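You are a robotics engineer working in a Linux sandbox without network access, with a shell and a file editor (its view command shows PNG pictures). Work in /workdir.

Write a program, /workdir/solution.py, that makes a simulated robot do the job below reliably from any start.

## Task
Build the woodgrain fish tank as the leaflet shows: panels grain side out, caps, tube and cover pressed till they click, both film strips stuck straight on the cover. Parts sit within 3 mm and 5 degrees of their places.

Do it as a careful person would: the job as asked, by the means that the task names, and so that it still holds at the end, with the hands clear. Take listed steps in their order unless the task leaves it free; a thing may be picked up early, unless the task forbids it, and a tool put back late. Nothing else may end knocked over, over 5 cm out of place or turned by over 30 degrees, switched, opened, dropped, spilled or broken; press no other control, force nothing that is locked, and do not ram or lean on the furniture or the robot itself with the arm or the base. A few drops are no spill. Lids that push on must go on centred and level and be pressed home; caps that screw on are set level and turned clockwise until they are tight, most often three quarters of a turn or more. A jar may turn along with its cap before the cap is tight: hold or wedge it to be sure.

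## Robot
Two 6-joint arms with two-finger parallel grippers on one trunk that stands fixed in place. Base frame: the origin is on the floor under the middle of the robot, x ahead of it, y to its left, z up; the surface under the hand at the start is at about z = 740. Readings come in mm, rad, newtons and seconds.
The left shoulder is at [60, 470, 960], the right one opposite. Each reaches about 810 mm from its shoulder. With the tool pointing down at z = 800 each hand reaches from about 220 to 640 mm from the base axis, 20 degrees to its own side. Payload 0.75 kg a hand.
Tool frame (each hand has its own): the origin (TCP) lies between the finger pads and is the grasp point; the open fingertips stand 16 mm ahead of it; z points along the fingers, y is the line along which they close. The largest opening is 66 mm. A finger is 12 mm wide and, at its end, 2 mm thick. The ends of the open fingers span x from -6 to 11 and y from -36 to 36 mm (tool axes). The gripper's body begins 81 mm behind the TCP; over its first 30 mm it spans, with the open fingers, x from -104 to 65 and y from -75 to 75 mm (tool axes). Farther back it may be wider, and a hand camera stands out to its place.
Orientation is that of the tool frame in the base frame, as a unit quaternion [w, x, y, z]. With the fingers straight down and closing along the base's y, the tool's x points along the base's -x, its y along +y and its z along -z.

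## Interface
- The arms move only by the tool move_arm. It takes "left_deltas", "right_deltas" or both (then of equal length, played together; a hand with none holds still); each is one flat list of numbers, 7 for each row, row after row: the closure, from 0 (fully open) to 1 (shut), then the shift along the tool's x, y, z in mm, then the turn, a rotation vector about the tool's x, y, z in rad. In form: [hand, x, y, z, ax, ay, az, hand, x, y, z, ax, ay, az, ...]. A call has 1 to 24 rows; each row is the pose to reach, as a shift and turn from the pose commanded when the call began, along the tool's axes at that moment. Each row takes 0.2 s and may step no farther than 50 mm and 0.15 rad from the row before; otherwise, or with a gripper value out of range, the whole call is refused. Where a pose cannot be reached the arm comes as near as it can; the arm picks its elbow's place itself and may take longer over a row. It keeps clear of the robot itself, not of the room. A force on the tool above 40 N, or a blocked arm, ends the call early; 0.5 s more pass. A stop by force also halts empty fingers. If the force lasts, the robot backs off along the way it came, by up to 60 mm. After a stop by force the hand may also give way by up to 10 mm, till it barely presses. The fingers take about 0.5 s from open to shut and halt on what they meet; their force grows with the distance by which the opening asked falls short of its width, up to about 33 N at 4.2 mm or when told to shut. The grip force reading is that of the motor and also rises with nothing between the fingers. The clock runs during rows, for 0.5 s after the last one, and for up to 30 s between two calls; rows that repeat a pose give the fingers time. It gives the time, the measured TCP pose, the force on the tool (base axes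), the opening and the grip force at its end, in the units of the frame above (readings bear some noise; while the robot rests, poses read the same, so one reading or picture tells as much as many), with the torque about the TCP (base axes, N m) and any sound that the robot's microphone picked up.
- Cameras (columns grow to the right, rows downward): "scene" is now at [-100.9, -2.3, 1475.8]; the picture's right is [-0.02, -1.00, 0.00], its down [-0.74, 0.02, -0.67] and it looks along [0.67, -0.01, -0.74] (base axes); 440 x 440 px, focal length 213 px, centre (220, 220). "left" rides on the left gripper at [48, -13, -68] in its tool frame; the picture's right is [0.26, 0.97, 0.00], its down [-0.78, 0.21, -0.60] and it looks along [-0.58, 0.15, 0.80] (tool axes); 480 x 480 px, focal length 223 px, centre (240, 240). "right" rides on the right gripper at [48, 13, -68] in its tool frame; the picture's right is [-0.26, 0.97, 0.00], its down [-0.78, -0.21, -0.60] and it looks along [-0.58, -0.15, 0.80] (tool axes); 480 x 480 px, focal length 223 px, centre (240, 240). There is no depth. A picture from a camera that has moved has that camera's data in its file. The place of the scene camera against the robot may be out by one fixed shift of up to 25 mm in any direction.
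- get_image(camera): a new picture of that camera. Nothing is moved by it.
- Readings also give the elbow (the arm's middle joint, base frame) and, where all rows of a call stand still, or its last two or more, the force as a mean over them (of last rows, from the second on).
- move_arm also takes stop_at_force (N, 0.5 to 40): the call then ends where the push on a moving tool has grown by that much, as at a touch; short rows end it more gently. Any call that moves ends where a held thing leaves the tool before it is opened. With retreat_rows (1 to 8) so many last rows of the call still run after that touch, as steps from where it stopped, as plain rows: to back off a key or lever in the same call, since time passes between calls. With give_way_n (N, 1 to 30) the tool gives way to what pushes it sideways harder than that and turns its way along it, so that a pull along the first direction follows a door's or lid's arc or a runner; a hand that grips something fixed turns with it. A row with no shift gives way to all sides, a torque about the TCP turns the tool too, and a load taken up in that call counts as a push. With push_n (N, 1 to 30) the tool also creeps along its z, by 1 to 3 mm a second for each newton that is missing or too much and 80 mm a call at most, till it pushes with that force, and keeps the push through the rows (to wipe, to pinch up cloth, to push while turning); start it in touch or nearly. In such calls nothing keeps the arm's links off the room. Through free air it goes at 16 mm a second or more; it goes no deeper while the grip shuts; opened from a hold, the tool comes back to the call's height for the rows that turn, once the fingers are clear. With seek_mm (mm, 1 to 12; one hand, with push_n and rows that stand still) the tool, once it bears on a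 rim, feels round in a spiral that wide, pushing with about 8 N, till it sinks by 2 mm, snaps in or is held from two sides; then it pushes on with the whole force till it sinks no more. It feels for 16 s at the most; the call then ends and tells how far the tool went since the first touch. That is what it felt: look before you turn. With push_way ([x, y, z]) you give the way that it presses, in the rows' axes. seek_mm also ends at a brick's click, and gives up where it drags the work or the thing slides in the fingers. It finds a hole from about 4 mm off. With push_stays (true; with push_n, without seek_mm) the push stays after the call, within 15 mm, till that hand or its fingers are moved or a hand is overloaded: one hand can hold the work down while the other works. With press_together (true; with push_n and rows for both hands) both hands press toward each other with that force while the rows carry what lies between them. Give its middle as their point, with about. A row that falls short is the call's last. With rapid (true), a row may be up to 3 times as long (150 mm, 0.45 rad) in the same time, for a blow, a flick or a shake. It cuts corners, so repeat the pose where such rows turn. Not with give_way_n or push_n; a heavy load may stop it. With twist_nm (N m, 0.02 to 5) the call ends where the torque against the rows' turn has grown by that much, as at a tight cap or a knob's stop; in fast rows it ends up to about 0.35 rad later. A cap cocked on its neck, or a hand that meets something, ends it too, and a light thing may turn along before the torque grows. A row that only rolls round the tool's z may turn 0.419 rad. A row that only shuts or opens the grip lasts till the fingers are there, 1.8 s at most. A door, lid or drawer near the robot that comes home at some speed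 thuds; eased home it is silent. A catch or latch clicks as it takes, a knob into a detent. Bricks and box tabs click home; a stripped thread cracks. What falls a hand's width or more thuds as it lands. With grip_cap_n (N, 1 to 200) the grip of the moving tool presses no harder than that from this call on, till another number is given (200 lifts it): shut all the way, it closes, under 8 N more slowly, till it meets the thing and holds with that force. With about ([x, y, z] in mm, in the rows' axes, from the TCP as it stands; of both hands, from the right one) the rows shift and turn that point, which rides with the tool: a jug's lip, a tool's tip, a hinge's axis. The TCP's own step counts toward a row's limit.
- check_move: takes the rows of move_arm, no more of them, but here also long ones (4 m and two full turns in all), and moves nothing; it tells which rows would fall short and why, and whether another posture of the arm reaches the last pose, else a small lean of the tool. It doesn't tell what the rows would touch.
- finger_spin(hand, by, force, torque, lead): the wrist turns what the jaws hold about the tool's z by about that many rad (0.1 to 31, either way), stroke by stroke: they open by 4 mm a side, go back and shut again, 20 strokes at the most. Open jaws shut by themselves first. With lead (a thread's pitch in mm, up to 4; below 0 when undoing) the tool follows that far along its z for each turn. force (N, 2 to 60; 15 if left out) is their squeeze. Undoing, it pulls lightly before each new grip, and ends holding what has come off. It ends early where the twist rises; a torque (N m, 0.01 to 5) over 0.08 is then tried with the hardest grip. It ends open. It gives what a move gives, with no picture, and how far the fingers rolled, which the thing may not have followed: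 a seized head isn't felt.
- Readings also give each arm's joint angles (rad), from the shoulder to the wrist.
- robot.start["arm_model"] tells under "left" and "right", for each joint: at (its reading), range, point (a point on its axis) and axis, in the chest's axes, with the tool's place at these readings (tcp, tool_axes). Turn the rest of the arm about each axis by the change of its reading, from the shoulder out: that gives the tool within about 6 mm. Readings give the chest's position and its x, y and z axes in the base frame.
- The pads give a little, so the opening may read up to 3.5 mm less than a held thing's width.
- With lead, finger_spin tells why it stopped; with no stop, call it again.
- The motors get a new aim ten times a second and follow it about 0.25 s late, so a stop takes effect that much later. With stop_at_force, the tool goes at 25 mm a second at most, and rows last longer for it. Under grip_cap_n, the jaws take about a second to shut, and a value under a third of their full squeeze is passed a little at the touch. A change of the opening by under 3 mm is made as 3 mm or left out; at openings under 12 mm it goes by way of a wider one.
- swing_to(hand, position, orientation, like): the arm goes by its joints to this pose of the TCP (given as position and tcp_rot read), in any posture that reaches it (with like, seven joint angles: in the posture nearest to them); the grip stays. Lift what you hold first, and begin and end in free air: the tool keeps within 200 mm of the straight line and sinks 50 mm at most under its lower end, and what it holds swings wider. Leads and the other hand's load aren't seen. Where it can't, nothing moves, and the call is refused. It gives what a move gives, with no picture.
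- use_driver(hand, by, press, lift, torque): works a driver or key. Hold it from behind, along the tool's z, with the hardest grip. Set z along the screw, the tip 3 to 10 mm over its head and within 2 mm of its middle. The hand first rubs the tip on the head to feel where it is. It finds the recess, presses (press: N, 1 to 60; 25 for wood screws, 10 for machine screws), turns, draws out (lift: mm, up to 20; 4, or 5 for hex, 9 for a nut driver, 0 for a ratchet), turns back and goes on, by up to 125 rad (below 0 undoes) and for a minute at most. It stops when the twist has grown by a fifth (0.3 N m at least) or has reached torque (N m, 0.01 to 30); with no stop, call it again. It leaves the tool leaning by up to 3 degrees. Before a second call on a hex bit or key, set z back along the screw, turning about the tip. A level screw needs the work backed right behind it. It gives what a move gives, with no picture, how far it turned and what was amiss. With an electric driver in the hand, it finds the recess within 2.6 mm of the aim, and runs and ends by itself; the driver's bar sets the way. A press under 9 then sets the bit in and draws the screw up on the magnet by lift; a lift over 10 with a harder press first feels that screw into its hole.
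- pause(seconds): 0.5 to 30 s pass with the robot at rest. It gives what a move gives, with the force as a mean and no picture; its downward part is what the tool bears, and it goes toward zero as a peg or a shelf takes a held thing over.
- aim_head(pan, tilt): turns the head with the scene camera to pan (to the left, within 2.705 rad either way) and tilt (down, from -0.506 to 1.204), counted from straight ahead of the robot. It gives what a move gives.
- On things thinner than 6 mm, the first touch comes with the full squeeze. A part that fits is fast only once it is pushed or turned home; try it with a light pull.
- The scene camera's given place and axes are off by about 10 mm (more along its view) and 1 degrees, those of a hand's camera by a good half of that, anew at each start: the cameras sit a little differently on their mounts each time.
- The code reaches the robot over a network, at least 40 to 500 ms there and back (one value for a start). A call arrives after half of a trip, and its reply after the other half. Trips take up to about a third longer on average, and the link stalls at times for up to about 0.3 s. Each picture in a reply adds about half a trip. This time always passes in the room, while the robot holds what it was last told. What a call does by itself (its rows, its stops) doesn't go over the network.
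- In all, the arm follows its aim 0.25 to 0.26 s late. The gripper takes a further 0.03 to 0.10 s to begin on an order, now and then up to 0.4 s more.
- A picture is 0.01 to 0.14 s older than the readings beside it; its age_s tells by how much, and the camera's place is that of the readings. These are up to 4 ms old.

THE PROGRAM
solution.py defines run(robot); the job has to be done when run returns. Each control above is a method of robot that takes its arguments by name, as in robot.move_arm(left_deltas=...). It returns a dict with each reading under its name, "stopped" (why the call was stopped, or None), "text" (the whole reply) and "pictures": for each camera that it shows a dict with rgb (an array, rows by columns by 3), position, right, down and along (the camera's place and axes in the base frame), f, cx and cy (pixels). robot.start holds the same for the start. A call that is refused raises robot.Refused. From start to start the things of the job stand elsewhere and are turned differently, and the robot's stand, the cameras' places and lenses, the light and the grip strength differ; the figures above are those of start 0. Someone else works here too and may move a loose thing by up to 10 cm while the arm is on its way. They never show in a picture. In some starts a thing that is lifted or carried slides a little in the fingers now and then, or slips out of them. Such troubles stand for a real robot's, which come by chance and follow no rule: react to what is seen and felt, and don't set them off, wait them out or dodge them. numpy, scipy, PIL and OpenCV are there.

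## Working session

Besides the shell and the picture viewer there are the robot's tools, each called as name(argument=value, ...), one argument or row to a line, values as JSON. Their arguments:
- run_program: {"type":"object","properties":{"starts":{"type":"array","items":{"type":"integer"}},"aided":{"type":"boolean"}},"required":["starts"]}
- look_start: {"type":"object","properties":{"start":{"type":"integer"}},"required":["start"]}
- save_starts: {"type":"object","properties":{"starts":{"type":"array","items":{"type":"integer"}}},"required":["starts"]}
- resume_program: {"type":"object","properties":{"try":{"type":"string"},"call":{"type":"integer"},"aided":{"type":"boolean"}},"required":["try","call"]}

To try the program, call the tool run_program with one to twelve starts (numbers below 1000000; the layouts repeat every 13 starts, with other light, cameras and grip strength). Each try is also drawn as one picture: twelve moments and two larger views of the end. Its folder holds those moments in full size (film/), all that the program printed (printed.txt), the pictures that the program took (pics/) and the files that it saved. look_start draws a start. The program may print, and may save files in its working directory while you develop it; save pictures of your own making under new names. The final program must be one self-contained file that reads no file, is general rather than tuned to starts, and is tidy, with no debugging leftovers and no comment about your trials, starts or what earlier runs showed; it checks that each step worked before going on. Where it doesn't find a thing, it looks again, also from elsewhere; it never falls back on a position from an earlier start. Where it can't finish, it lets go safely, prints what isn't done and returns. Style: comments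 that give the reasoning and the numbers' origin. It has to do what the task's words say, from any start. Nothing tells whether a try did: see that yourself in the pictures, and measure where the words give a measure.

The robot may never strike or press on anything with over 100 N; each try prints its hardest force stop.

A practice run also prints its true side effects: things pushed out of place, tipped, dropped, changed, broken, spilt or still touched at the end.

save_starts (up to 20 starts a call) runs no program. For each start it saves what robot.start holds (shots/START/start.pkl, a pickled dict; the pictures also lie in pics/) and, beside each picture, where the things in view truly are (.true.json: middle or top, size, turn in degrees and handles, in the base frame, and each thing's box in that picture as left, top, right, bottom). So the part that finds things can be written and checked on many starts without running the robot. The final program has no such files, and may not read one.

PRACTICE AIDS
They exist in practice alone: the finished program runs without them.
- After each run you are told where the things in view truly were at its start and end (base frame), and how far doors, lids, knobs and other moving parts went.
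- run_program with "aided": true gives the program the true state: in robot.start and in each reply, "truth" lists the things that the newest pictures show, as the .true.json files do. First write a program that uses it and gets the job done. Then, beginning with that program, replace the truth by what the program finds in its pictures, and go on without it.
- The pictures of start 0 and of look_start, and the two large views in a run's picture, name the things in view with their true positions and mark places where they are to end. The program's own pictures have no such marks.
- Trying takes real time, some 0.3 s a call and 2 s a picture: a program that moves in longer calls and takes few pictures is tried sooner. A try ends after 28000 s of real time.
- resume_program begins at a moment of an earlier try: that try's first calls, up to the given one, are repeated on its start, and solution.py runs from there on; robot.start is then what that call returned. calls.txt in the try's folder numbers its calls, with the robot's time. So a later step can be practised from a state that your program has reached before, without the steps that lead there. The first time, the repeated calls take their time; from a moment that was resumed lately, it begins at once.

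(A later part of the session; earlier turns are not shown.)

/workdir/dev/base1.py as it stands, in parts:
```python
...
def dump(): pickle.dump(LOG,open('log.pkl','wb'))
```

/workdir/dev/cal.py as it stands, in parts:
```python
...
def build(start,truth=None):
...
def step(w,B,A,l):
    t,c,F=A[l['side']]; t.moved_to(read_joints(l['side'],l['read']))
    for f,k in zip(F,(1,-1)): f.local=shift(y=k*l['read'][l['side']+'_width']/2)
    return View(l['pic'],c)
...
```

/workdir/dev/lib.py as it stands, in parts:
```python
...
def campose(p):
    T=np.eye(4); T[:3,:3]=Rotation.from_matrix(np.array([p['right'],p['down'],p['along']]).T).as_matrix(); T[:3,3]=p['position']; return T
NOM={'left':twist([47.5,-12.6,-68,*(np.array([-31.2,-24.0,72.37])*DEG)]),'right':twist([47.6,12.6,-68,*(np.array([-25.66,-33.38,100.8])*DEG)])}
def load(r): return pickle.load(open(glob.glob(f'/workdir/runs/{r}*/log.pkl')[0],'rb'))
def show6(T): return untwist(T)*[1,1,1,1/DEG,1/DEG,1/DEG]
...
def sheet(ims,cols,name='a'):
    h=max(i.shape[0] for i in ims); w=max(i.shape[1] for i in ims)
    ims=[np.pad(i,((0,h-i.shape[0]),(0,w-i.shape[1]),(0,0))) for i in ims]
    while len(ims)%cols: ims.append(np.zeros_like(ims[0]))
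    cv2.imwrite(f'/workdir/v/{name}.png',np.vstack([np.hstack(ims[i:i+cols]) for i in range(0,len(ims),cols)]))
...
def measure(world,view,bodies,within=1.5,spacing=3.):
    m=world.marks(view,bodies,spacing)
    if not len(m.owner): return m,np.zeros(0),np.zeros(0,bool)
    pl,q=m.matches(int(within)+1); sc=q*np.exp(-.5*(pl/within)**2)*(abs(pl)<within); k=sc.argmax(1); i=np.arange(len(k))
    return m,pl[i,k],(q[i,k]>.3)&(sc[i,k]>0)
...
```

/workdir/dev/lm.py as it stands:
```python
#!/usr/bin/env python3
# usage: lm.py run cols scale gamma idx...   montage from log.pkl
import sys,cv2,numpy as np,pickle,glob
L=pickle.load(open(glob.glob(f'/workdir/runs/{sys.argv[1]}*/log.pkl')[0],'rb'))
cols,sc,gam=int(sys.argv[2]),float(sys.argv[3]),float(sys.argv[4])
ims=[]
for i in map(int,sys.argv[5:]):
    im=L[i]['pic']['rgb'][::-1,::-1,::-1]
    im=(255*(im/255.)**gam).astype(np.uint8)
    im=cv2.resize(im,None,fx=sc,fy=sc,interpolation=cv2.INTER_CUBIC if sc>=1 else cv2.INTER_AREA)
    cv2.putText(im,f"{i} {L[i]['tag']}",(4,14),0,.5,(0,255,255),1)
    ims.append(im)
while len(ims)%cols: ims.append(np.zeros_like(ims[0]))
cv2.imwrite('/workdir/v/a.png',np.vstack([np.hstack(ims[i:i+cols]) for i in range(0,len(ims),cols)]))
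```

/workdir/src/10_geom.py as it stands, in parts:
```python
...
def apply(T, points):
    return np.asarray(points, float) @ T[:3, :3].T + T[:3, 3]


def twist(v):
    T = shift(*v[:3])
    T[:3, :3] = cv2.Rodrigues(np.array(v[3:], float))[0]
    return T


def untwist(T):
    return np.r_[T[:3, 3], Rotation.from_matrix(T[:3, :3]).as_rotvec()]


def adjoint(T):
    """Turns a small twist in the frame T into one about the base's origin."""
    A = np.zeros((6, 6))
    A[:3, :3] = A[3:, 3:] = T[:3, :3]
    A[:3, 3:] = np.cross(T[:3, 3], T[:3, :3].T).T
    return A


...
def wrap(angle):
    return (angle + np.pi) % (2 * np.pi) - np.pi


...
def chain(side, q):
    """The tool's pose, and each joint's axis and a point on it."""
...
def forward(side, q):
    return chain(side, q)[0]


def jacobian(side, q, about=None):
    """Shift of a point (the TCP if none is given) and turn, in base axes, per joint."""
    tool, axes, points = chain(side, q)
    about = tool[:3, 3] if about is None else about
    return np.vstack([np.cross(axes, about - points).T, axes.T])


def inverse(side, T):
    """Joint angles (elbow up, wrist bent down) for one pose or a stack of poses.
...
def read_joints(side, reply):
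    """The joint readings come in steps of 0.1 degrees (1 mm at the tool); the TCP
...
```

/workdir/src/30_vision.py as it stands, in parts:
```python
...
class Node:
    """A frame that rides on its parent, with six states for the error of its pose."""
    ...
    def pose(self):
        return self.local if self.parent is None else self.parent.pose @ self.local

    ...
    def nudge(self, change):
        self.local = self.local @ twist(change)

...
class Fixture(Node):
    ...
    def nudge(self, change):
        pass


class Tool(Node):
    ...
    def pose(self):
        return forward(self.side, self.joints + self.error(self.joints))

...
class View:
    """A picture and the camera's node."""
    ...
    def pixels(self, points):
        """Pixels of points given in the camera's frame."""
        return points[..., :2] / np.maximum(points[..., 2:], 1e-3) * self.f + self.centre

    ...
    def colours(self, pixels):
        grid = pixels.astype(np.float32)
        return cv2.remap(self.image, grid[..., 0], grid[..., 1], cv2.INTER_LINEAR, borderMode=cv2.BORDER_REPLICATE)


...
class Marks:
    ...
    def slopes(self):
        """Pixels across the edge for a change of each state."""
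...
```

View /workdir/v/a.png

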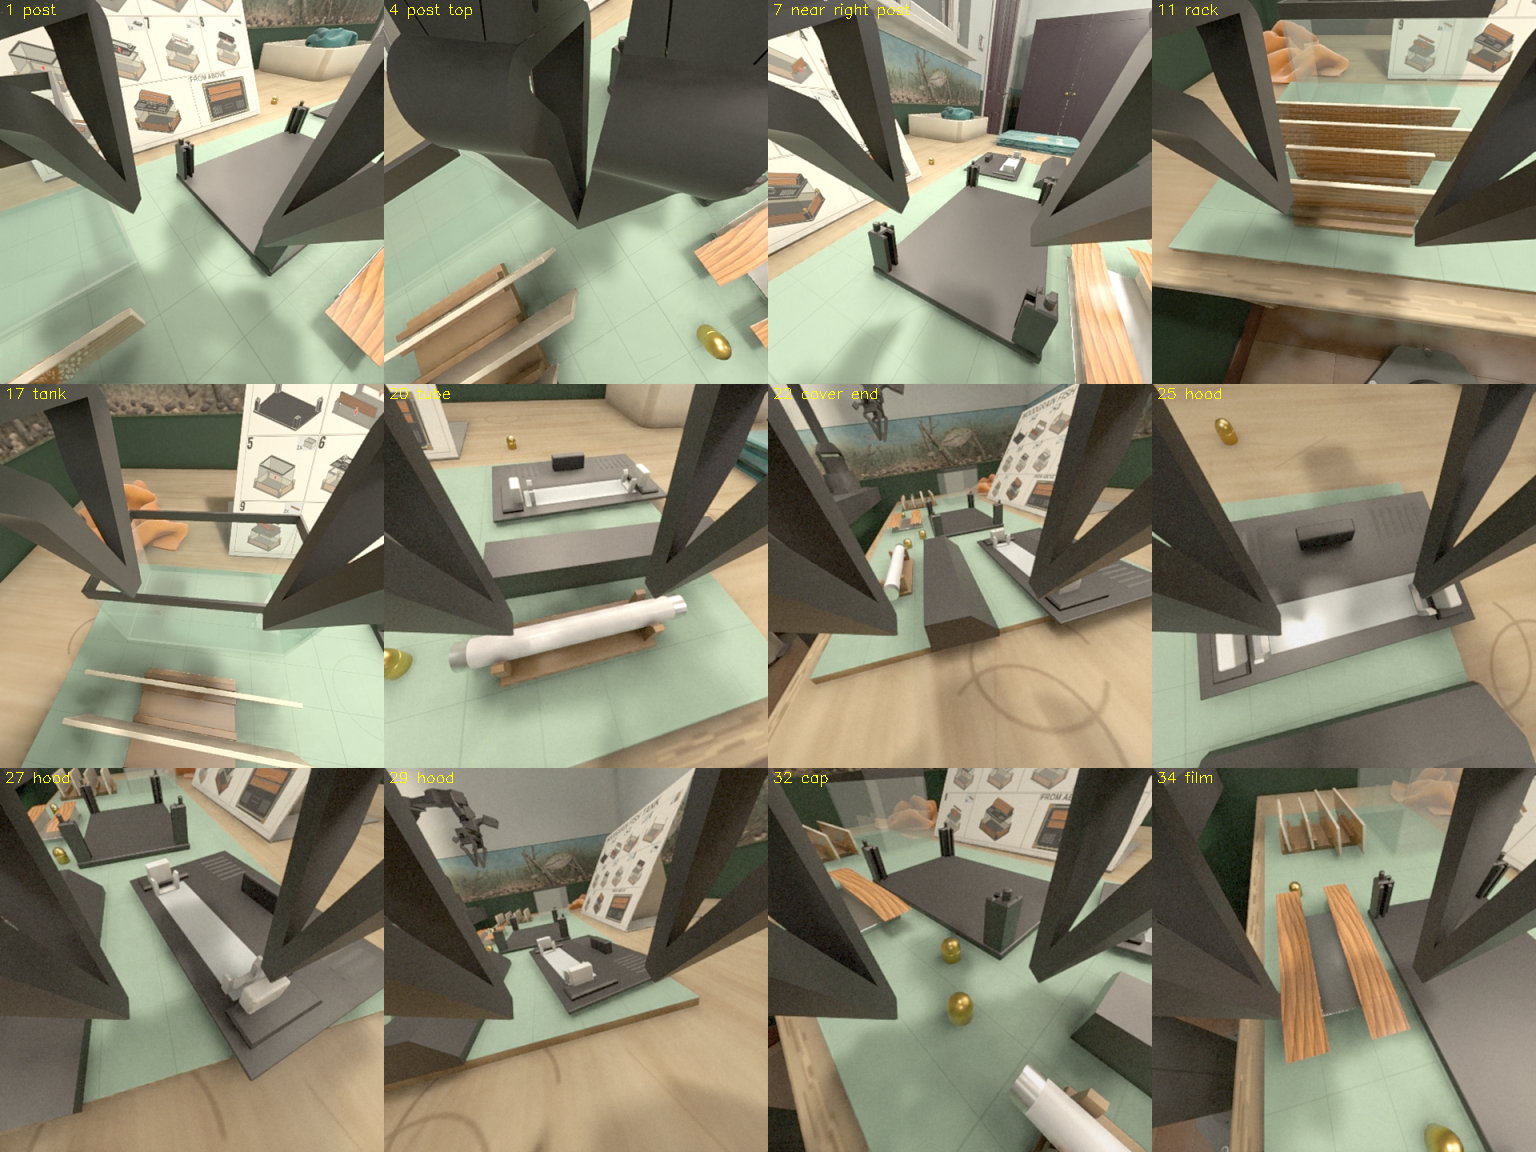

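```bash
cd /workdir && cat > dev/bundle.py <<'EOF'
exec(open('/workdir/dev/cal.py').read().split("if __name__")[0])
# free camera poses + node poses + lens terms; gives per-view pose and information
def run(start):
    L=load(f'005_start{start}'); out=pickle.load(open(f'/workdir/dev/cal{start}.pkl','rb'))
    w,B,A=build(start)
    for nd,loc in zip(w.nodes,out[-1][6]): nd.local=loc
    P0=w.cov.copy(); N=len(P0)
    cam=Node(w,'free',None,np.eye(4)); bodies=list(B.values())
    poses=[o[3] for o in out]; lens={s:np.zeros(4) for s in SIDE}
    free=np.flatnonzero(np.diag(P0)[:A['left'][0].states.start]>0)
    for it in range(4):
        nn=len(free)+8; AA=np.zeros((nn,nn)); bb=np.zeros(nn); keep=[]
        AA[:len(free),:len(free)]=np.diag(1/np.diag(P0)[free])
        for i,l in enumerate(L):
            t,c,F=A[l['side']]; step(w,B,A,l)
            for f in F: f.parent=cam; f.local=inv(c.local)@f.local
            for f in A['left' if l['side']=='right' else 'right'][2]: f.parent=None
            cam.local=poses[i]; v=View(l['pic'],cam)
            m,d,ok=measure(w,v,bodies,1.5)
            if ok.sum()<20: keep.append(None); continue
            H=m.slopes()[ok]; d=d[ok]; u=(m.pixels[ok]-v.centre); a=m.across[ok]
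            rad=(u*a).sum(1); K=np.zeros((len(d),8)); o=0 if l['side']=='left' else 4
            K[:,o]=rad; K[:,o+1]=rad*(u*u).sum(1)/v.f**2; K[:,o+2:o+4]=a
            Hc=H[:,cam.states]; G=np.hstack([H[:,free],K])
            r=d-K[:,o:o+4]@lens[l['side']]
            wt=1/(1+(r/.4)**2)/.6**2
            I=Hc.T@(Hc*wt[:,None]); Ii=np.linalg.inv(I+np.diag([.01]*3+[1e3]*3)); C=Hc.T@(G*wt[:,None]); e=Hc.T@(wt*r)
            AA+=G.T@(G*wt[:,None])-C.T@Ii@C; bb+=G.T@(wt*r)-C.T@Ii@e
            keep.append((Ii,C,e,I,np.median(abs(r)),len(r)))
        x=np.linalg.solve(AA,bb); ch=np.zeros(len(w.cov)); ch[free]=x[:len(free)]; w.nudge(ch)
        lens['left']+=x[-8:-4]; lens['right']+=x[-4:]
        for i,k in enumerate(keep):
            if k: poses[i]=poses[i]@twist(k[0]@(k[2]-k[1]@x))
        print(start,it,lens['left']*[1e3,1e3,1,1],lens['right']*[1e3,1e3,1,1],np.mean([k[4] for k in keep if k]))
    res=[]
    for i,(l,k) in enumerate(zip(L,keep)):
        T=np.eye(4); T[:3,3],T[:3,:3]=l['cmd']
        res.append(dict(side=l['side'],q=out[i][1],qc=inverse(l['side'],T),pose=poses[i],info=k[3] if k else np.zeros((6,6)),mount=A[l['side']][1].local))
    pickle.dump(res,open(f'/workdir/dev/ba{start}.pkl','wb'))
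for s in map(int,sys.argv[1:]): run(s)
EOF
(python3 dev/bundle.py 2 10 & python3 dev/bundle.py 3; wait)
```

```text
3 0 [ 1.41 -0.19 -0.06  0.22] [ 0.81  0.43 -0.04  0.08] 0.335921777637052
3 1 [ 2.78 -0.28 -0.1   0.53] [ 1.24  0.59 -0.04  0.14] 0.22337760044984908
3 2 [ 3.99 -0.45 -0.18  0.91] [ 1.43  0.65 -0.05  0.17] 0.20860602241293572
3 3 [ 4.36 -0.71 -0.2   1.13] [ 1.4   0.66 -0.04  0.15] 0.1854122787522431
2 0 [ 0.03 -0.1  -0.03  0.04] [0.5  0.16 0.1  0.15] 0.2627354979280353
2 1 [ 0.3  -0.21 -0.1   0.24] [0.7  0.22 0.1  0.18] 0.18221806304376573
2 2 [ 0.92 -0.28 -0.17  0.52] [0.85 0.29 0.1  0.2 ] 0.1445256892751467
2 3 [ 1.81 -0.3  -0.26  0.81] [0.85 0.33 0.09 0.18] 0.1418950442317224
10 0 [ 0.23  0.06 -0.18  0.1 ] [ 0.89 -0.13  0.06  0.33] 0.2885608332862527
10 1 [ 0.28  0.05 -0.25  0.2 ] [ 1.45 -0.14  0.1   0.47] 0.22891783952430877
10 2 [ 0.36  0.05 -0.27  0.27] [ 1.81 -0.18  0.12  0.58] 0.21917736627034598
10 3 [ 0.46  0.12 -0.29  0.32] [ 2.18 -0.22  0.14  0.67] 0.21384201509285897
```

```bash
cd /workdir && sed -i 's/x=np.linalg.solve(AA,bb); ch/AA[-8:,-8:]+=np.eye(8)*1e16; x=np.linalg.solve(AA,bb); ch/' dev/bundle.py && (python3 dev/bundle.py 2 10 >/dev/null & python3 dev/bundle.py 3 > /dev/null; wait); cat > dev/hid.py <<'EOF'
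exec(open('/workdir/dev/lib.py').read())
def torques(side,q):
    # gravity torque per joint for point masses (kg) along the arm
    T,ax,pt=chain(side,q)
    ms=[(.8,(pt[1]+pt[2]*2)/3,2),(.75,(pt[2]+pt[3])/2,3),(.12,apply(T,[0,0,-155]),5),(.65,apply(T,[-10,0,-95]),6)]
    tau=np.zeros(6)
    for m,p,n in ms: tau[:n]+=np.einsum('ij,ij->i',np.cross(p-pt[:n],[0,0,-9.81*m]),ax[:n])/1000
    return tau
def fit(R,side,feat,base=False,loose=1e-3,verbose=False):
    F=np.array([feat(r) for r in R]); n=F.shape[2]; x=np.zeros(n+12)
    for it in range(4):
        A=np.diag(np.r_[np.full(n,1/.05**2),[1/.5**2]*3,[1/.004**2]*3,[1/(5 if base else .5)**2]*3,[1/(.02 if base else .001)**2]*3]); b=-A@x; res=[];sg=[]; chi=0
        for r,f in zip(R,F):
            q=r['q']+f@x[:n]; C=twist(x[-6:])@forward(side,q)@r['mount']@twist(x[n:n+6])
            Ai=np.linalg.inv(adjoint(C)); J=Ai@jacobian(side,q,np.zeros(3)); H=np.hstack([J@f,np.eye(6),Ai])
            e=untwist(inv(C)@r['pose']); S=np.linalg.inv(r['info']/9+np.eye(6)*1e-6); W=np.linalg.inv(S+J@J.T*loose**2)
            c=e@W@e; W=W/(1+c/30); chi+=np.log(1+c/30)*30
            A+=H.T@W@H; b+=H.T@W@e; Ji=np.linalg.inv(J); res.append(Ji@e); sg.append(np.sqrt(np.diag(Ji@S@Ji.T)))
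        x+=np.linalg.solve(A,b)
    return x,np.array(res),np.array(sg),chi/len(R)
if __name__=='__main__':
  for start in (2,3,10):
    RR=pickle.load(open(f'/workdir/dev/ba{start}.pkl','rb'))
    for side in SIDE:
        R=[r for r in RR if r['side']==side]
        prev=R[0]['q']; d=np.zeros(6)
        for r in R:
            r['tau']=torques(side,r['q']); dq=r['q']-prev; d=np.where(abs(dq)>.01,np.sign(dq),d); r['dir']=d; prev=r['q']
        I=np.eye(6)
        models={'off':lambda r:I,'sag':lambda r:np.hstack([I,np.diag(r['tau'])[:,1:5]]),
          'sag+dir':lambda r:np.hstack([I,np.diag(r['tau'])[:,1:5],np.diag(r['dir'])]),
          'sag+sgn':lambda r:np.hstack([I,np.diag(r['tau'])[:,1:5],np.diag(np.tanh(r['tau']/.03))[:,3:]]),
          'sag+gain':lambda r:np.hstack([I,np.diag(r['tau'])[:,1:5],np.diag(r['q']-[.5,.5,1.2,0,1.2,0])]),
          'sag+harm':lambda r:np.hstack([I,np.diag(r['tau'])[:,1:5],np.diag(np.sin(r['q'])),np.diag(np.cos(r['q']))]),
          }
        print(start,side)
        for k,f in models.items():
          for base in (False,True) if k=='sag' else (False,):
            x,res,sg,chi=fit(R,side,f,base); print(f'  {k:9s}',int(base),round(chi,1),(np.median(abs(res),0)*1480).round(1),(x[6:-12]*1000).round(0))
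        print('   meas',np.median(sg,0)*1000)
EOF
python3 dev/hid.py
```

```text
2 left
  off       0 8.0 [1.7 1.5 2.8 3.1 3.4 3. ] []
  sag       0 7.3 [1.5 1.7 2.6 2.8 3.1 3. ] [  0.  -4. -17.  -3.]
  sag       1 6.2 [1.3 1.7 2.9 1.9 3.2 2.8] [  0.  -6. -12.  -3.]
  sag+dir   0 5.9 [1.4 1.5 2.7 2.7 3.  3.1] [  0.  -1. -15.  -4.   1.   1.   1.   1.   0.   2.]
  sag+sgn   0 7.1 [1.5 1.7 2.5 2.8 2.9 2.9] [  0.  -5. -15.  -2.  -0.  -0.   4.]
  sag+gain  0 6.8 [1.6 1.5 2.6 2.7 3.2 2.6] [  4.  -8. -26.   0.   1. -21.  -1.  -4.   1.   2.]
  sag+harm  0 6.7 [1.5 1.6 2.5 2.7 3.  3. ] [  8. -12. -25.   4.  -3. -47.  -0.  -2.  -0.   2.  -7.  -6.   1. -21.  -2.  -1.]
   meas [1.7  3.39 6.18 2.95 5.   3.59]
2 right
  off       0 11.0 [3.7 3.1 6.5 4.5 3.7 3.6] []
  sag       0 9.4 [3.5 3.2 6.1 3.7 4.4 3.4] [  0.  -2. -23.  -9.]
  sag       1 8.7 [2.3 3.7 5.7 3.1 3.9 3.3] [  0.  -2. -15. -10.]
  sag+dir   0 7.2 [2.5 3.4 4.7 3.6 3.7 2.9] [  0.  -0. -15.  -7.   1.   1.   2.   1.   1.   1.]
  sag+sgn   0 9.2 [3.5 3.1 6.2 3.8 4.2 3.4] [  0.  -1. -31. -11.   1.   1.  -0.]
  sag+gain  0 7.8 [2.4 3.4 5.2 3.9 4.1 3.6] [  0.   1. -18.  -6.   2.   5.   7.   3.   5.   1.]
  sag+harm  0 7.7 [2.4 3.2 5.  3.9 3.6 3.9] [  1.  -0. -15.  -4.  -2.  -1.   1.   4.   7.   1.  -5.  -2.  -7.  -2.  -3.  -1.]
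   meas [2.31 2.9  5.26 3.34 4.79 4.28]
3 left
  off       0 11.0 [4.5 5.3 6.2 4.8 2.7 7.5] []
  sag       0 10.0 [4.7 5.2 5.8 4.3 3.  7.6] [  1.  -4.   1. -12.]
  sag       1 9.8 [4.8 5.2 5.4 4.  3.  8. ] [  1.  -4.  -2. -13.]
  sag+dir   0 9.3 [4.6 5.  5.4 4.6 2.7 8.4] [  1.   1.   0. -14.   0.  -0.   1.   0.  -0.   1.]
  sag+sgn   0 9.7 [4.6 5.  5.8 4.5 2.7 7.8] [  1.  -4.  -4. -23.   1.   2.   2.]
  sag+gain  0 8.5 [4.7 4.1 5.7 5.3 2.4 8.8] [-1.  8. 11. -5. -0. 17. 10.  7.  8.  1.]
  sag+harm  0 8.4 [4.7 3.9 5.6 5.4 2.4 8.8] [  5.  -1.  16.   8.  -3. -28.   9.  11.  -7.   1.  -4. -27. -10.   0. -16.  -1.]
   meas [1.7  2.07 3.62 2.79 3.43 3.61]
3 right
  off       0 3.7 [1.7 1.7 4.2 2.4 3.4 3. ] []
  sag       0 3.6 [1.9 1.9 4.3 2.4 4.3 3.2] [-0. -0.  1. -5.]
  sag       1 2.2 [1.8 1.6 3.1 2.8 3.1 3.2] [-0. -0. -6. -4.]
  sag+dir   0 3.5 [2.  2.  4.  2.5 4.3 2.8] [-0.  0.  0. -5.  0.  0.  0. -0.  0.  0.]
  sag+sgn   0 3.6 [1.9 1.9 4.3 2.3 4.5 3.1] [-0. -0.  2. -4. -0. -0. -0.]
  sag+gain  0 3.5 [1.9 1.9 4.7 2.3 4.2 3. ] [-0.  1. -8. -6.  0.  2.  1. -5.  0.  0.]
  sag+harm  0 3.4 [1.8 1.7 4.6 2.2 4.2 3. ] [ -0.   1. -14.  -7.   3.   3.   1.  -9.  -3.   1.   4.  -1.  -2.   9.  -2.  -0.]
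   meas [2.23 2.49 4.71 3.08 4.83 4.6 ]
10 left
  off       0 5.7 [1.7 2.2 3.4 2.7 2.7 5. ] []
  sag       0 5.6 [1.8 1.9 4.1 2.9 3.3 5.1] [ 1. -5.  4.  8.]
  sag       1 5.5 [1.9 2.1 3.9 3.  3.2 5.4] [ 0. -3.  3.  8.]
  sag+dir   0 5.2 [1.8 1.8 4.1 2.9 3.3 4.8] [ 0. -3.  7.  7.  1.  1.  1.  1.  0.  1.]
  sag+sgn   0 5.5 [1.8 1.9 4.2 3.  3.  4.9] [ 1. -5.  0.  5.  1.  1.  2.]
  sag+gain  0 5.2 [1.7 1.8 4.1 2.8 3.4 4.7] [ 2. -1. -2. -1.  3. -7.  1. -3. -5.  1.]
  sag+harm  0 5.2 [1.6 1.8 4.  2.9 3.8 4.6] [ 0.  2. -6. -8.  1.  7. -8. -6.  7.  2. -6. 13. -1.  4. 11.  1.]
   meas [1.73 2.67 4.48 2.5  4.09 3.04]
10 right
  off       0 6.2 [2.3 2.5 4.1 3.  2.4 3.9] []
  sag       0 5.1 [2.5 2.6 3.9 2.9 2.7 4.2] [  0.  -2. -15.  -8.]
  sag       1 4.5 [1.6 2.6 4.1 1.9 3.  3.5] [ 0. -2. -9. -8.]
  sag+dir   0 4.3 [2.1 2.1 3.9 2.9 2.7 3.2] [  0.  -1. -11.  -8.   1.   1.   1.   1.   0.   1.]
  sag+sgn   0 5.1 [2.5 2.5 3.9 2.8 2.8 4.2] [  0.  -2. -19.  -9.   1.   0.  -0.]
  sag+gain  0 4.6 [2.1 2.5 3.8 2.9 2.9 3.9] [ 2. -2. -9. -6.  1. -5.  2.  3.  2.  1.]
  sag+harm  0 4.4 [2.2 2.4 3.7 2.9 3.  3.7] [  3.  -4. -11.  -3.  -0. -17.   3.   2.   0.   1.  -2.  -8.  -3.   2.  -3.  -1.]
   meas [2.12 2.41 4.84 3.13 4.5  4.45]
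```

```bash
cd /workdir && cat > t.py <<'EOF'
exec(open('/workdir/dev/lib.py').read())
L=load('005_start2')
print(L[5]['pic'].keys(), {k:v for k,v in L[5]['pic'].items() if k!='rgb'})
for rng in (range(0,41),range(41,91),range(91,141)):
    X=np.array([show6(inv(forward(L[i]['side'],read_joints(L[i]['side'],L[i]['read']))@NOM[L[i]['side']])@campose(L[i]['pic'])) for i in rng])
    print(X.mean(0),X.std(0)); print(X[:6])
print(L[5]['read']['text'])
EOF
python3 t.py
```

```text
dict_keys(['position', 'right', 'down', 'along', 'f', 'cx', 'cy', 'age_s', 'rgb']) {'position': array([418.8, 117.9, 952.7]), 'right': array([ 0.43,  0.9 , -0.1 ]), 'down': array([ 0.59, -0.2 ,  0.78]), 'along': array([ 0.68, -0.39, -0.62]), 'f': 223.1, 'cx': 240.0, 'cy': 240.0, 'age_s': 0.04}
[-0.14  0.06  0.14  0.05  0.02  0.1 ] [0.47 0.26 0.19 0.07 0.04 0.06]
[[-0.13  0.1   0.39  0.02  0.01  0.06]
 [-0.23  0.07  0.1   0.01 -0.04  0.04]
 [-0.48  0.42  0.12  0.03  0.01 -0.02]
 [-1.39  0.08  0.17 -0.09 -0.02  0.1 ]
 [-0.34  0.37  0.09  0.04  0.04  0.01]
 [-0.86 -0.11  0.24  0.01  0.03  0.05]]
[-0.06 -0.09  0.    0.03  0.04  0.05] [0.62 0.5  0.38 0.12 0.12 0.19]
[[-0.82  0.15  0.03 -0.06  0.13 -0.02]
 [-0.12 -0.41  0.06 -0.12 -0.01  0.17]
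 [ 1.32 -0.2   0.25 -0.1   0.01 -0.05]
 [-0.57 -0.84 -0.35 -0.12  0.05 -0.1 ]
 [-0.25  0.46  0.35  0.1   0.27  0.22]
 [-0.73 -0.16  0.47 -0.13 -0.01  0.22]]
[ 0.23 -0.3  -0.37 -0.06  0.02  0.06] [0.75 0.82 0.63 0.15 0.12 0.17]
[[-0.09  0.99  0.82  0.01 -0.18  0.26]
 [ 0.44 -0.35 -0.13 -0.07 -0.04 -0.14]
 [-0.78  0.48  0.13 -0.1   0.08  0.34]
 [-0.58 -1.14 -1.51 -0.05 -0.   -0.37]
 [ 0.77 -0.76 -0.22 -0.02  0.    0.09]
 [ 0.15 -0.95 -0.37 -0.19  0.1  -0.08]]
clock: 15.3
left_position: [475.6, 86.2, 900.1]
left_tcp_rot: [0.126, 0.335, 0.932, -0.059]
left_force: [-4.3, 4.0, 0.6]
left_ft_torque: [0.07, 0.09, -0.03]
left_width: 66.0
left_gripper_force: 0.0
left_joint angles: [0.74, 0.614, 0.0, 1.223, 0.016, 1.028, 0.044]
left_elbow: [223.1, 321.0, 1170.9]
right_position: [299.3, -520.7, 1045.8]
right_tcp_rot: [-0.006, 0.0, 1.0, 0.005]
right_force: [1.5, -0.7, -0.2]
right_ft_torque: [-0.05, -0.06, -0.04]
right_width: 66.0
right_gripper_force: 0.0
right_joint angles: [-0.215, -0.367, 0.0, 1.991, 0.009, 1.532, -0.216]
right_elbow: [9.0, -458.9, 1261.0]
left joints allow a turn about the tool's z of: [2.967, -2.967]
chest position: [-0.1, 0.0, 959.7]
chest axes: [[1.0, 0.0, 0.0], [0.0, 1.0, 0.0], [0.0, 0.0, 1.0]]
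head pan, tilt: [0.051, 0.791]
```

```bash
cd /workdir && cat > t.py <<'EOF'
exec(open('/workdir/dev/lib.py').read())
for start in (2,3,10):
    L=load(f'005_start{start}'); R=pickle.load(open(f'dev/ba{start}.pkl','rb'))
    st=pickle.load(open(f'shots/{start}/start.pkl','rb'))
    M={s:inv(forward(s,read_joints(s,st)))@campose(st['pictures'][s]) for s in SIDE}
    print([M[s][:3,3] for s in SIDE])
    DQ=[]
    for l,r in zip(L,R):
        s=l['side']; q=read_joints(s,l['read']); m=NOM[s].copy(); m[:3,3]=M[s][:3,3]; C=forward(s,q)@m; P=campose(l['pic'])
        J=jacobian(s,q,C[:3,3]); e=np.r_[P[:3,3]-C[:3,3],Rotation.from_matrix(P[:3,:3]@C[:3,:3].T).as_rotvec()]
        W=np.r_[[1/.07]*3,[1/.002]*3]; dq=np.linalg.lstsq(np.vstack([J*W[:,None],np.eye(6)/.002]),np.r_[e*W,np.zeros(6)],rcond=None)[0]
        r['q']=q+dq; DQ.append(dq)
    print(np.std(DQ,0)*1000)
    pickle.dump(R,open(f'dev/ba{start}.pkl','wb'))
EOF
python3 t.py; python3 dev/hid.py | grep -v harm
```

```text
[array([ 47.28, -12.76, -68.16]), array([ 48.49,  12.18, -67.93])]
[1.64 2.05 2.7  1.34 1.31 1.34]
[array([ 47.37, -12.75, -68.09]), array([ 47.41,  11.11, -67.75])]
[1.4  2.24 2.94 1.04 1.72 0.87]
[array([ 47.68, -12.71, -67.95]), array([ 48.32,  11.99, -67.96])]
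[1.47 1.65 2.23 0.89 1.29 1.  ]
2 left
  off       0 4.2 [1.2 1.5 2.8 3.  2.9 2.7] []
  sag       0 3.9 [1.3 1.3 2.4 2.7 2.9 2.9] [  0.   3. -10.  -5.]
  sag       1 2.8 [1.  1.3 2.3 1.7 2.6 2.7] [ 0.  2. -5. -5.]
  sag+dir   0 3.6 [1.3 1.3 2.2 2.5 3.  3.2] [ 0.  2. -9. -3. -0.  0. -0.  0.  1.  1.]
  sag+sgn   0 3.8 [1.4 1.5 2.3 2.7 3.  2.8] [ 0.  3. -7. -3. -0. -0.  2.]
  sag+gain  0 3.6 [1.3 1.4 2.5 2.7 2.9 2.7] [  2.  -3.  -1.   4.  -1. -13.  -2.   6.   4.   1.]
   meas [1.7  3.39 6.19 2.93 5.01 3.59]
2 right
  off       0 5.8 [1.8 2.1 4.1 4.2 4.1 3.3] []
  sag       0 5.0 [1.6 2.  4.1 3.2 4.6 3.2] [  0.   0. -16.  -5.]
  sag       1 3.7 [1.1 2.  3.8 1.5 4.1 2.8] [ 0.  0. -8. -6.]
  sag+dir   0 4.3 [1.9 2.2 4.4 3.3 4.  3.1] [  0.  -1. -13.  -2.  -0.  -0.  -0.   1.   1.   0.]
  sag+sgn   0 5.0 [1.6 2.  4.1 3.6 4.6 3.2] [  0.   0. -20.  -6.   1.   0.  -0.]
  sag+gain  0 4.7 [1.8 1.9 3.9 3.3 4.2 3. ] [  1.  -2. -10.   3.  -2.  -4.   1.   3.   5.   0.]
   meas [2.32 2.89 5.26 3.35 4.8  4.28]
3 left
  off       0 11.3 [4.4 5.3 5.9 4.8 3.2 8. ] []
  sag       0 10.1 [4.6 5.5 6.  4.5 3.1 8.3] [  1.  -1.   5. -14.]
  sag       1 9.8 [4.5 5.4 5.8 4.3 3.4 7.2] [  1.  -0.   2. -15.]
  sag+dir   0 9.8 [4.6 5.1 5.7 4.3 3.1 8.4] [  1.   2.   4. -16.   0.  -1.   1.  -0.  -0.  -0.]
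  sag+sgn   0 9.8 [4.5 5.6 6.  4.1 3.  8.6] [  1.  -0.   0. -24.   1.   2.   1.]
  sag+gain  0 9.0 [4.5 4.6 5.7 4.9 3.  9.1] [-2.  9. 18. -1. -1. 21.  9.  9. 11.  0.]
   meas [1.7  2.07 3.62 2.79 3.43 3.61]
3 right
  off       0 5.8 [2.4 2.6 4.8 3.3 4.5 3. ] []
  sag       0 5.7 [2.4 2.5 4.9 3.4 4.7 3.2] [-0.  0.  4. -2.]
  sag       1 4.2 [2.5 2.8 4.9 2.5 3.9 3.5] [-0.  0. -0. -2.]
  sag+dir   0 5.5 [2.4 2.5 4.8 3.3 4.7 3.2] [-0.  0.  3. -3. -1. -0. -0. -0. -0.  0.]
  sag+sgn   0 5.7 [2.4 2.5 4.9 3.5 4.5 3.1] [-0.  0.  4. -3.  0.  0.  0.]
  sag+gain  0 5.3 [2.5 2.  4.5 3.2 4.4 3.7] [-0.  1.  2. -4. -4. -2.  0. -2. -0.  1.]
   meas [2.24 2.48 4.7  3.06 4.84 4.6 ]
10 left
  off       0 4.8 [1.8 1.9 2.2 2.5 2.3 4.3] []
  sag       0 4.6 [1.9 1.9 3.3 2.6 3.1 4.3] [0. 1. 8. 6.]
  sag       1 4.5 [2.  2.1 3.  2.8 3.1 4.5] [0. 2. 8. 6.]
  sag+dir   0 4.4 [1.9 1.8 3.1 2.7 3.3 4.3] [ 0. -1. 10.  8.  0.  0. -0.  0.  1. -0.]
  sag+sgn   0 4.5 [1.9 1.9 3.4 2.7 3.1 4.3] [0. 1. 6. 5. 0. 0. 0.]
  sag+gain  0 4.6 [1.8 2.  3.  2.6 3.3 4.4] [ 1.  0.  8.  3.  2. -3. -1. -0. -2.  0.]
   meas [1.73 2.68 4.49 2.5  4.09 3.03]
10 right
  off       0 4.3 [1.9 1.8 3.3 3.5 2.2 3.5] []
  sag       0 3.8 [1.9 2.  3.2 3.5 3.  3.5] [  0.  -0. -11.  -4.]
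  sag       1 2.6 [1.3 1.6 2.2 1.7 2.9 2.6] [ 0. -0. -2. -5.]
  sag+dir   0 3.7 [2.2 1.9 3.2 3.6 2.6 3.2] [  0.  -1. -10.  -3.  -0.  -0.  -0.   0.   0.   0.]
  sag+sgn   0 3.8 [1.9 2.  3.2 3.5 3.1 3.5] [  0.  -0. -14.  -6.   0.   0.  -1.]
  sag+gain  0 3.7 [2.1 1.7 3.  3.4 2.6 3.4] [  2.  -2.  -5.  -2.  -2. -10.  -1.   3.   1.   0.]
   meas [2.12 2.42 4.84 3.13 4.5  4.46]
```

```bash
cd /workdir && cat > t.py <<'EOF'
exec(open('/workdir/dev/hid.py').read().split("if __name__")[0].replace("[1/.5**2]*3,[1/.004**2]*3","[1/5**2]*3,[1/.04**2]*3"))
for start in (2,3,10):
    RR=pickle.load(open(f'/workdir/dev/ba{start}.pkl','rb')); L=load(f'005_start{start}')
    print([ (t['name'][-6:],t['centre']) for t in L[0]['truth'] if 'plinth' in t['name']], [ (t['name'][-6:],t['centre']) for t in L[60]['truth'] if 'plinth' in t['name']])
    for side in SIDE:
        R=[r for r in RR if r['side']==side]
        for r in R: r['tau']=torques(side,r['q'])
        x,res,sg,chi=fit(R,side,lambda r:np.hstack([np.eye(6),np.diag(r['tau'])[:,1:5]]),True)
        print(start,side,round(chi,1),'mount',show6(inv(NOM[side])@R[0]['mount']),'d',x[-12:-6]*[1,1,1,57,57,57],'\n   base',x[-6:]*[1,1,1,57,57,57],'off',(x[:10]*1000).round(0))
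        if start==3 and side=='left': print((res[:,[0,5]].T*1000).round(0))
EOF
python3 t.py
```

```text
[('plinth', [500.0, 50.0, 777.0])] [('plinth', [500.0, 50.0, 777.0])]
2 left 2.7 mount [-0.2  -1.38  5.16  0.54  0.25 -0.26] d [-1.   -0.27  2.6  -0.12  0.42 -0.7 ] 
   base [ 3.77  0.54  1.01 -0.11 -0.75 -1.31] off [-30.   9.  -1.  24.  -2.  35.   0.   3.  -3.  -3.]
2 right 3.8 mount [ 5.05  2.53 -3.23  0.38  0.2   0.66] d [-3.53 -1.35  1.84 -0.04  2.12 -2.91] 
   base [ 3.21  1.12  0.9   0.16 -0.46  1.23] off [-23.   8.  -1.   7.  22. 110.   0.   0.  -5.  -4.]
[('plinth', [546.0, 25.0, 777.0])] [('plinth', [546.0, 25.0, 777.0])]
3 left 9.6 mount [ 4.22 -0.47 -8.34  0.64  0.01 -0.03] d [-0.   -0.98  4.33 -0.18 -0.28  0.07] 
   base [-1.4  -1.5   1.15  0.12  0.49  0.42] off [ 11. -15.  -6. -24.  21. -20.   1.   2.   6. -12.]
[[  1.   2.   2.  -1.  -3.  -2.  -3.  -3.  -3.  -5.  -6.  -6.  -6.  -6.  -4.  -4.  -3.  -3.  -3.  -4.  -4.  -3.  -4.  -3.  -3.  -3.  -5.  -4.  -4.  -5.  -6.  -5.  -6.
   -6.  -6.  -6.  -6.  -6.  -6.  -5.  -5.   3.   3.   6.   4.   4.   4.  -1.   4.   1.   7.  -3.  -2.   0.  -2.   0.   3.   3.  -3.  -1.   1.  -2.   0.   2.  -2.   3.
    4.   1.   2.  -1.  -6.   2.   1.   1.  -2.   3.   1.   1.   1.   1.   2.   2.   2.   3.   3.  -1.   3.   0.   3.   1.   4.]
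 [  2.   3.   3.  -5.  -7.  -4.  -6.  -6.  -7. -11. -13. -14. -13. -13.  -5.  -6.  -7.  -7.  -8.  -7.  -8.  -7.  -7.  -6.  -7.  -6.  -9.  -8.  -9. -10. -11. -10. -10.
  -11. -10. -11.  -9. -10. -10.  -8.  -8.   4.   3.   4.   6.   7.   8.  -2.   6.   1.   6.  -5.   2.  -1.  -1.   1.   4.   7.  -3.  -1.  -2.  -2.   1.   0.  -1.   5.
    5.   1.   3.  -2.  -6.   3.   1.   1.   1.   4.  -2.   1.  -1.   2.   2.   2.   3.   8.   2.   1.   4.   1.   7.   2.   3.]]
3 right 3.9 mount [ 2.17 -5.26 -9.   -0.22  0.13  0.24] d [-4.   -0.91  3.48 -0.08  1.6  -2.36] 
   base [-3.    4.39  3.01  0.21  0.35 -0.94] off [ 12.  -4.  -3.  20. -25.  12.  -0.   1.   3.   2.]
[('plinth', [500.0, 50.0, 777.0])] [('plinth', [500.0, 50.0, 777.0])]
10 left 4.2 mount [ 8.34 -4.84  1.31 -0.36 -0.47  0.87] d [-4.33  0.89 -4.96  0.25  0.83 -1.61] 
   base [-1.33 -1.01  0.78 -0.1   0.22  0.5 ] off [ 2. -9. -4. 23. -2. 19.  0.  0.  4.  3.]
10 right 2.5 mount [2.79 1.1  0.36 0.3  0.14 0.45] d [-1.99 -1.26  2.57  0.02  0.95 -1.55] 
   base [ 3.01  2.11  2.78  0.47 -0.57  1.04] off [-40.   4.   4.  78.   0.  77.   0.   0.   1.  -2.]
```

```bash
cd /workdir && cat > dev/layouts.py <<'EOF'
exec(open('/workdir/dev/cal.py').read().split("if __name")[0])
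import json
ims=[]
for s in range(13):
    T={}
    for k in (s,s+13,s+26):
      for f in glob.glob(f'/workdir/shots/{k}/pics/000_*.true.json'):
        for t in json.load(open(f))['things']: T[(t['name'],round(t['centre'][0]/5),round(t['centre'][1]/5))]=t
    w,B,A=build(s,list(T.values()))
    k=.36; im=np.full((int(600*k),int(1060*k),3),230,np.uint8)
    px=lambda P:np.c_[(560-P[:,1])*k,(800-P[:,0])*k]
    for n,b in B.items():
        for p in b.pieces:
            P=px(apply(b.pose,p.points)); h=cv2.convexHull((P*8).astype(np.int32))
            col=list(COLOURS.values())[p.colours[p.normals[:,2].argmax()]][::-1]
            if 'cap' in n: col=(0,0,255)
            cv2.fillConvexPoly(im,h,col,cv2.LINE_AA,3)
            if n in('hood','plinth'): cv2.polylines(im,[h],True,(0,0,0),1,cv2.LINE_AA,3)
        if n=='cover': cv2.circle(im,tuple(px(apply(b.pose,[[-18,0,0]]))[0].astype(int)),3,(255,255,255),-1)
    for sd in (1,-1):
        for r in (585,725): cv2.circle(im,tuple(px(np.array([[60,470*sd]]))[0].astype(int)),int(r*k),(255,0,0) if r<600 else (255,150,150),1,cv2.LINE_AA)
    cv2.putText(im,f"{s} {B['board'].pose[:2,3].round(0)} {B['plinth'].pose[:2,3].round(0)}",(4,14),0,.45,(0,0,0),1); ims.append(im)
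sheet(ims,4)
EOF
python3 dev/layouts.py
```

```text
(no output)
```

View /workdir/v/a.png

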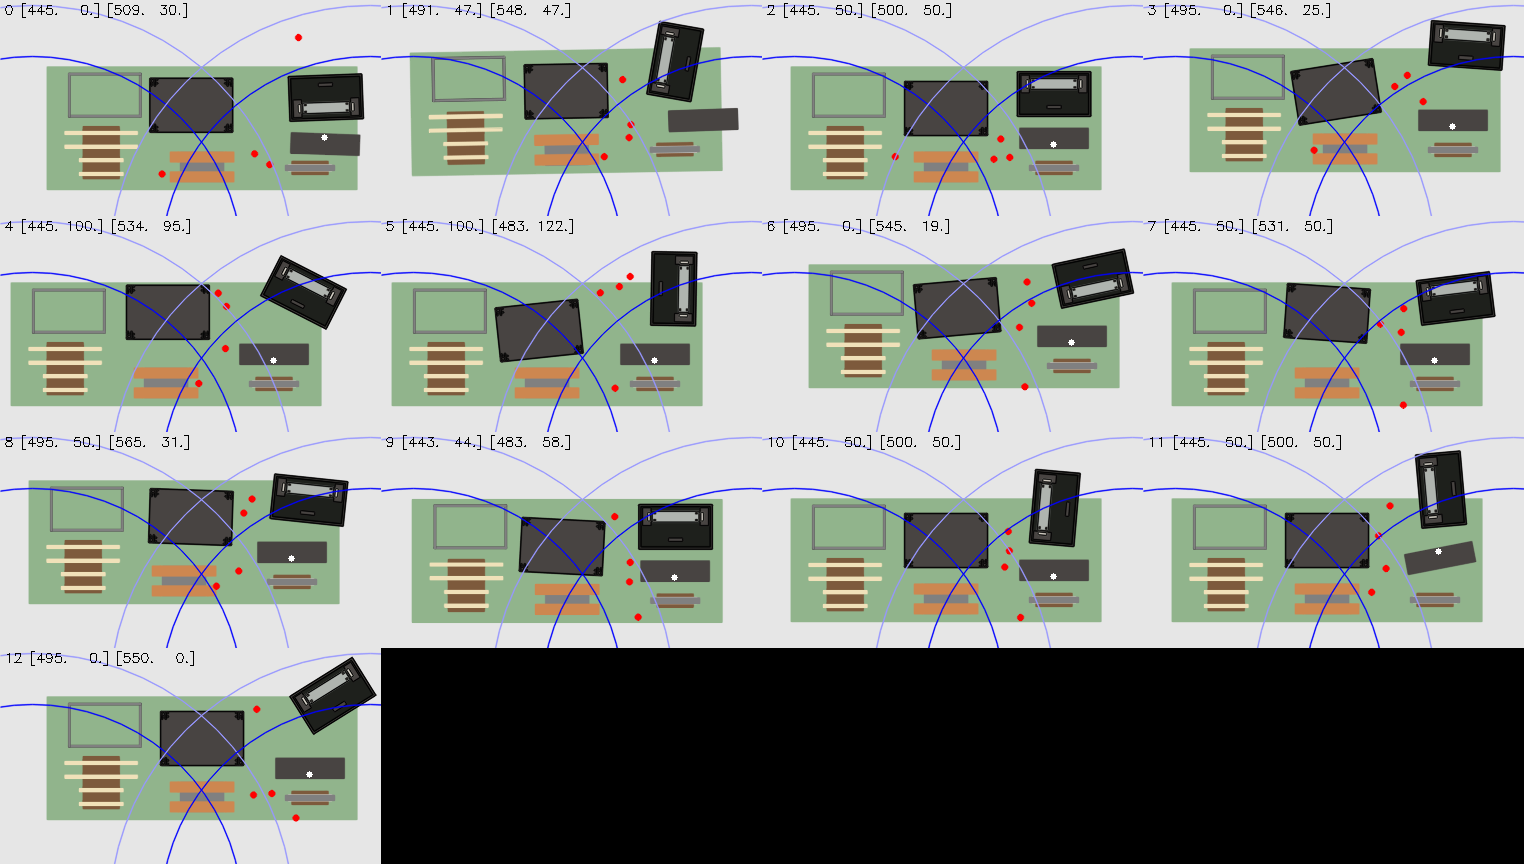

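```bash
cd /workdir && cat > t.py <<'EOF'
exec(open('/workdir/dev/hid.py').read().split("if __name__")[0])
X=[]
for s in range(33):
    st=pickle.load(open(f'shots/{s}/start.pkl','rb'))
    for side in SIDE:
        q=np.array(st[side+'_joint angles'])[[0,1,3,4,5,6]]; T=forward(side,q); Tf=forward(side,read_joints(side,st))
        c=apply(inv(Tf),st['pictures'][side]['position'])*[1,SIDE[side],1]
        X.append(np.r_[T[:3,3]-st[side+'_position'],c])
X=np.array(X); print(X.mean(0),X.std(0)); print(X[:8])
# step pictures: compare visually measured camera position with both readings
for start in (2,10):
    L=load(f'005_start{start}'); R=pickle.load(open(f'dev/ba{start}.pkl','rb'))
    A=np.array([(forward('left',read_joints('left',l['read']))@NOM['left'])[:3,3] for l in L[:41]]); Bp=np.array([l['pic']['position'] for l in L[:41]]); V=np.array([r['pose'][:3,3] for r in R[:41]])
    print('read-vis',np.diff(A-V,axis=0).std(0)/1.41,'pic-vis',np.diff(Bp-V,axis=0).std(0)/1.41,'read-pic',np.diff(Bp-A,axis=0).std(0)/1.41)
EOF
python3 t.py; tail -30 runs/007_start3/solution.py; tail -30 runs/007_start3/printed.txt
```

```text
[ -0.07  -0.07   0.03  47.49 -12.71 -68.04] [0.31 0.23 0.34 0.58 0.72 0.16]
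[[ -0.33  -0.1   -0.33  47.37 -12.46 -67.9 ]
 [ -0.13   0.17   0.4   48.15 -11.6  -67.87]
 [  0.01  -0.27   0.37  47.28 -12.73 -68.05]
 [ -0.33  -0.18  -0.14  48.16 -11.76 -67.89]
 [ -0.09   0.19  -0.14  47.28 -12.76 -68.16]
 [  0.51  -0.1   -0.21  48.49 -12.18 -67.93]
 [  0.01   0.04  -0.72  47.37 -12.75 -68.09]
 [ -0.21  -0.19  -0.23  47.41 -11.11 -67.75]]
read-vis [0.29 0.41 0.24] pic-vis [0.26 0.23 0.15] read-pic [0.24 0.34 0.24]
read-vis [0.51 0.35 0.27] pic-vis [0.52 0.33 0.27] read-pic [0.18 0.19 0.16]
    return q is not None and q[1]<1.2 and q[2]>.45 and q[4]<2.15 and abs(q[5])<3 and abs(q[3])<2.5
def tool(az,tilt,roll=0):
    """tool leaning by tilt toward azimuth az, camera looking toward az+roll"""
    return Rz(np.radians(az))@Ry(-np.radians(tilt))@Rz(np.radians(roll))@DOWN
LOG=[]
def snap(A,p,R,g=None,tag=''):
    p=np.array(p,float)
    if not ok(A.side,p,R): print('UNREACHABLE',tag,p); return
    m=A.go(p,R,g); r=A.r.get_image(camera=A.side)
    LOG.append(dict(side=A.side,tag=tag,cmd=(A.p.copy(),A.R.copy()),read={k:v for k,v in m.items() if k!='pictures'},pic=r['pictures'][A.side],truth=r.get('truth')))
def dump(): pickle.dump(LOG,open('log.pkl','wb'))
def rec(A,tag):
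    LOG.append(dict(side=A.side,tag=tag,cmd=(A.p.copy(),A.R.copy()),read={k:v for k,v in A.last.items() if k!='pictures'}))
def send(A,qs):
    rows=[]
    for q in qs:
        p,R=fk(A.side,q); rows+=[A.g,*(A.R.T@(p-A.p)),*rv(A.R.T@R)]
    A.last=A.r.move_arm(**{A.side+'_deltas':[float(x) for x in rows]}); A.p,A.R=p,R
def run(robot):
    L=Arm(robot,'left'); R=Arm(robot,'right')
    R.go([300,-520,1050])
    L.go([480,100,900],tool(-40,15)); rec(L,'arr')
    e=np.eye(6)[5]
    for a in (.007,.012,.02):
      for j in (0,2,3,4,5):
        q=ik('left',L.p,L.R)
        for sg in (1,-1):
            for i in range(16):
                q[j]+=sg*.0015; send(L,[q+a*e,q,q+a*e,q]); rec(L,f'j{j}{sg} {a}')
    dump()
```

```bash
cd /workdir && cat > t.py <<'EOF'
exec(open('/workdir/dev/hid.py').read().split("if __name__")[0])
for run in ('005_start2','005_start3','005_start10'):
  L=load(run)
  for side in SIDE:
    E=[];TA=[];G=[]
    for l in L:
        if l['side']!=side: continue
        T=np.eye(4); T[:3,3],T[:3,:3]=l['cmd']; q=read_joints(side,l['read']); e=wrap(inverse(side,T)-q)
        if abs(e).max()>.08: continue
        E.append(e); TA.append(-jacobian(side,q).T@np.r_[np.array(l['read'][side+'_force'])/1000,l['read'][side+'_ft_torque']]); G.append(torques(side,q))
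    E,TA,G=map(np.array,(E,TA,G)); s=''
    for j in range(6):
        A=np.c_[TA[:,j],np.ones(len(E)),G[:,j]+1e-9]; c=np.linalg.lstsq(A,E[:,j],rcond=1e-4)[0]
        s+=f' | K {1/c[0]:.0f} b {c[1]*1e3:.1f} g {c[2]*1e3:.1f} sd {(E[:,j]-A@c).std()*1e3:.1f}/{E[:,j].std()*1e3:.1f}'
    print(run[4:],side,len(E),s)
EOF
python3 t.py; python3 - <<'EOF'
import pickle,glob
L=pickle.load(open('/workdir/runs/008_start2/log.pkl','rb'))
print([(i,l['side'],l['tag']) for i,l in enumerate(L)])
EOF
```

```text
start2 left 91  | K 372 b 1.0 g 0.0 sd 3.8/3.9 | K -59 b -5.9 g -0.4 sd 15.2/16.2 | K 216 b -27.0 g 8.2 sd 4.8/7.5 | K 71 b -4.2 g -11.6 sd 5.4/5.8 | K 623 b 0.8 g -14.9 sd 5.5/5.9 | K 13 b 2.5 g 217.7 sd 6.1/6.8
start2 right 50  | K 481 b 1.4 g 0.0 sd 4.1/4.1 | K -86 b -11.7 g 2.0 sd 15.0/16.9 | K 139 b 21.0 g -7.4 sd 5.4/11.9 | K 63 b -6.8 g 9.3 sd 8.7/8.9 | K -334 b 3.6 g -15.4 sd 6.7/7.7 | K -26 b 4.9 g 77.0 sd 8.8/8.9
start3 left 91  | K 500 b 1.0 g 0.0 sd 3.3/3.4 | K -89 b -9.5 g 0.3 sd 16.8/17.5 | K 205 b -33.6 g 10.3 sd 4.7/8.1 | K 225 b -5.9 g -13.1 sd 5.4/5.5 | K 715 b -0.7 g -20.2 sd 6.3/6.8 | K 8 b 2.2 g 230.9 sd 6.4/7.4
start3 right 50  | K -319 b 0.4 g 0.0 sd 4.2/4.3 | K -107 b -12.4 g 1.3 sd 13.8/15.3 | K 168 b 11.3 g -3.4 sd 5.3/11.0 | K 101 b -0.8 g -1.5 sd 7.2/7.3 | K -795 b 0.6 g -11.5 sd 7.0/7.3 | K 45 b 1.5 g 156.8 sd 7.3/7.7
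start10 left 91  | K 450 b 1.2 g 0.0 sd 2.9/2.9 | K -54 b -2.1 g -1.3 sd 14.2/16.3 | K 203 b -44.3 g 13.6 sd 4.4/8.5 | K 84 b -5.8 g -13.8 sd 4.7/5.1 | K 1136 b -0.5 g -25.5 sd 4.6/5.6 | K 18 b 2.8 g 205.4 sd 6.2/6.6
start10 right 50  | K 374 b -0.1 g -0.0 sd 3.7/3.8 | K -210 b -19.3 g 3.0 sd 16.0/17.2 | K 185 b 11.6 g -4.1 sd 6.0/10.2 | K 137 b -3.1 g 3.9 sd 6.8/6.8 | K -1940 b 2.8 g -15.8 sd 6.5/6.9 | K 12 b 1.6 g 94.1 sd 6.8/7.2
[(0, 'left', 'open'), (1, 'left', 'open'), (2, 'left', 'open'), (3, 'left', 'open'), (4, 'left', 'open'), (5, 'left', 'open'), (6, 'left', 'side0'), (7, 'left', 'side0'), (8, 'left', 'side45'), (9, 'left', 'side45'), (10, 'left', 'side90'), (11, 'left', 'side90'), (12, 'left', 'side180'), (13, 'left', 'side180'), (14, 'left', 'side0'), (15, 'left', 'side0'), (16, 'left', 'side45'), (17, 'left', 'side45'), (18, 'left', 'side90'), (19, 'left', 'side90'), (20, 'left', 'side180'), (21, 'left', 'side180'), (22, 'left', 'side'), (23, 'left', 'side')]
```

```bash
cd /workdir && python3 dev/lm.py 008_start2 3 1 0.55 6 8 10 12 18 22
```

```text
(no output)
```

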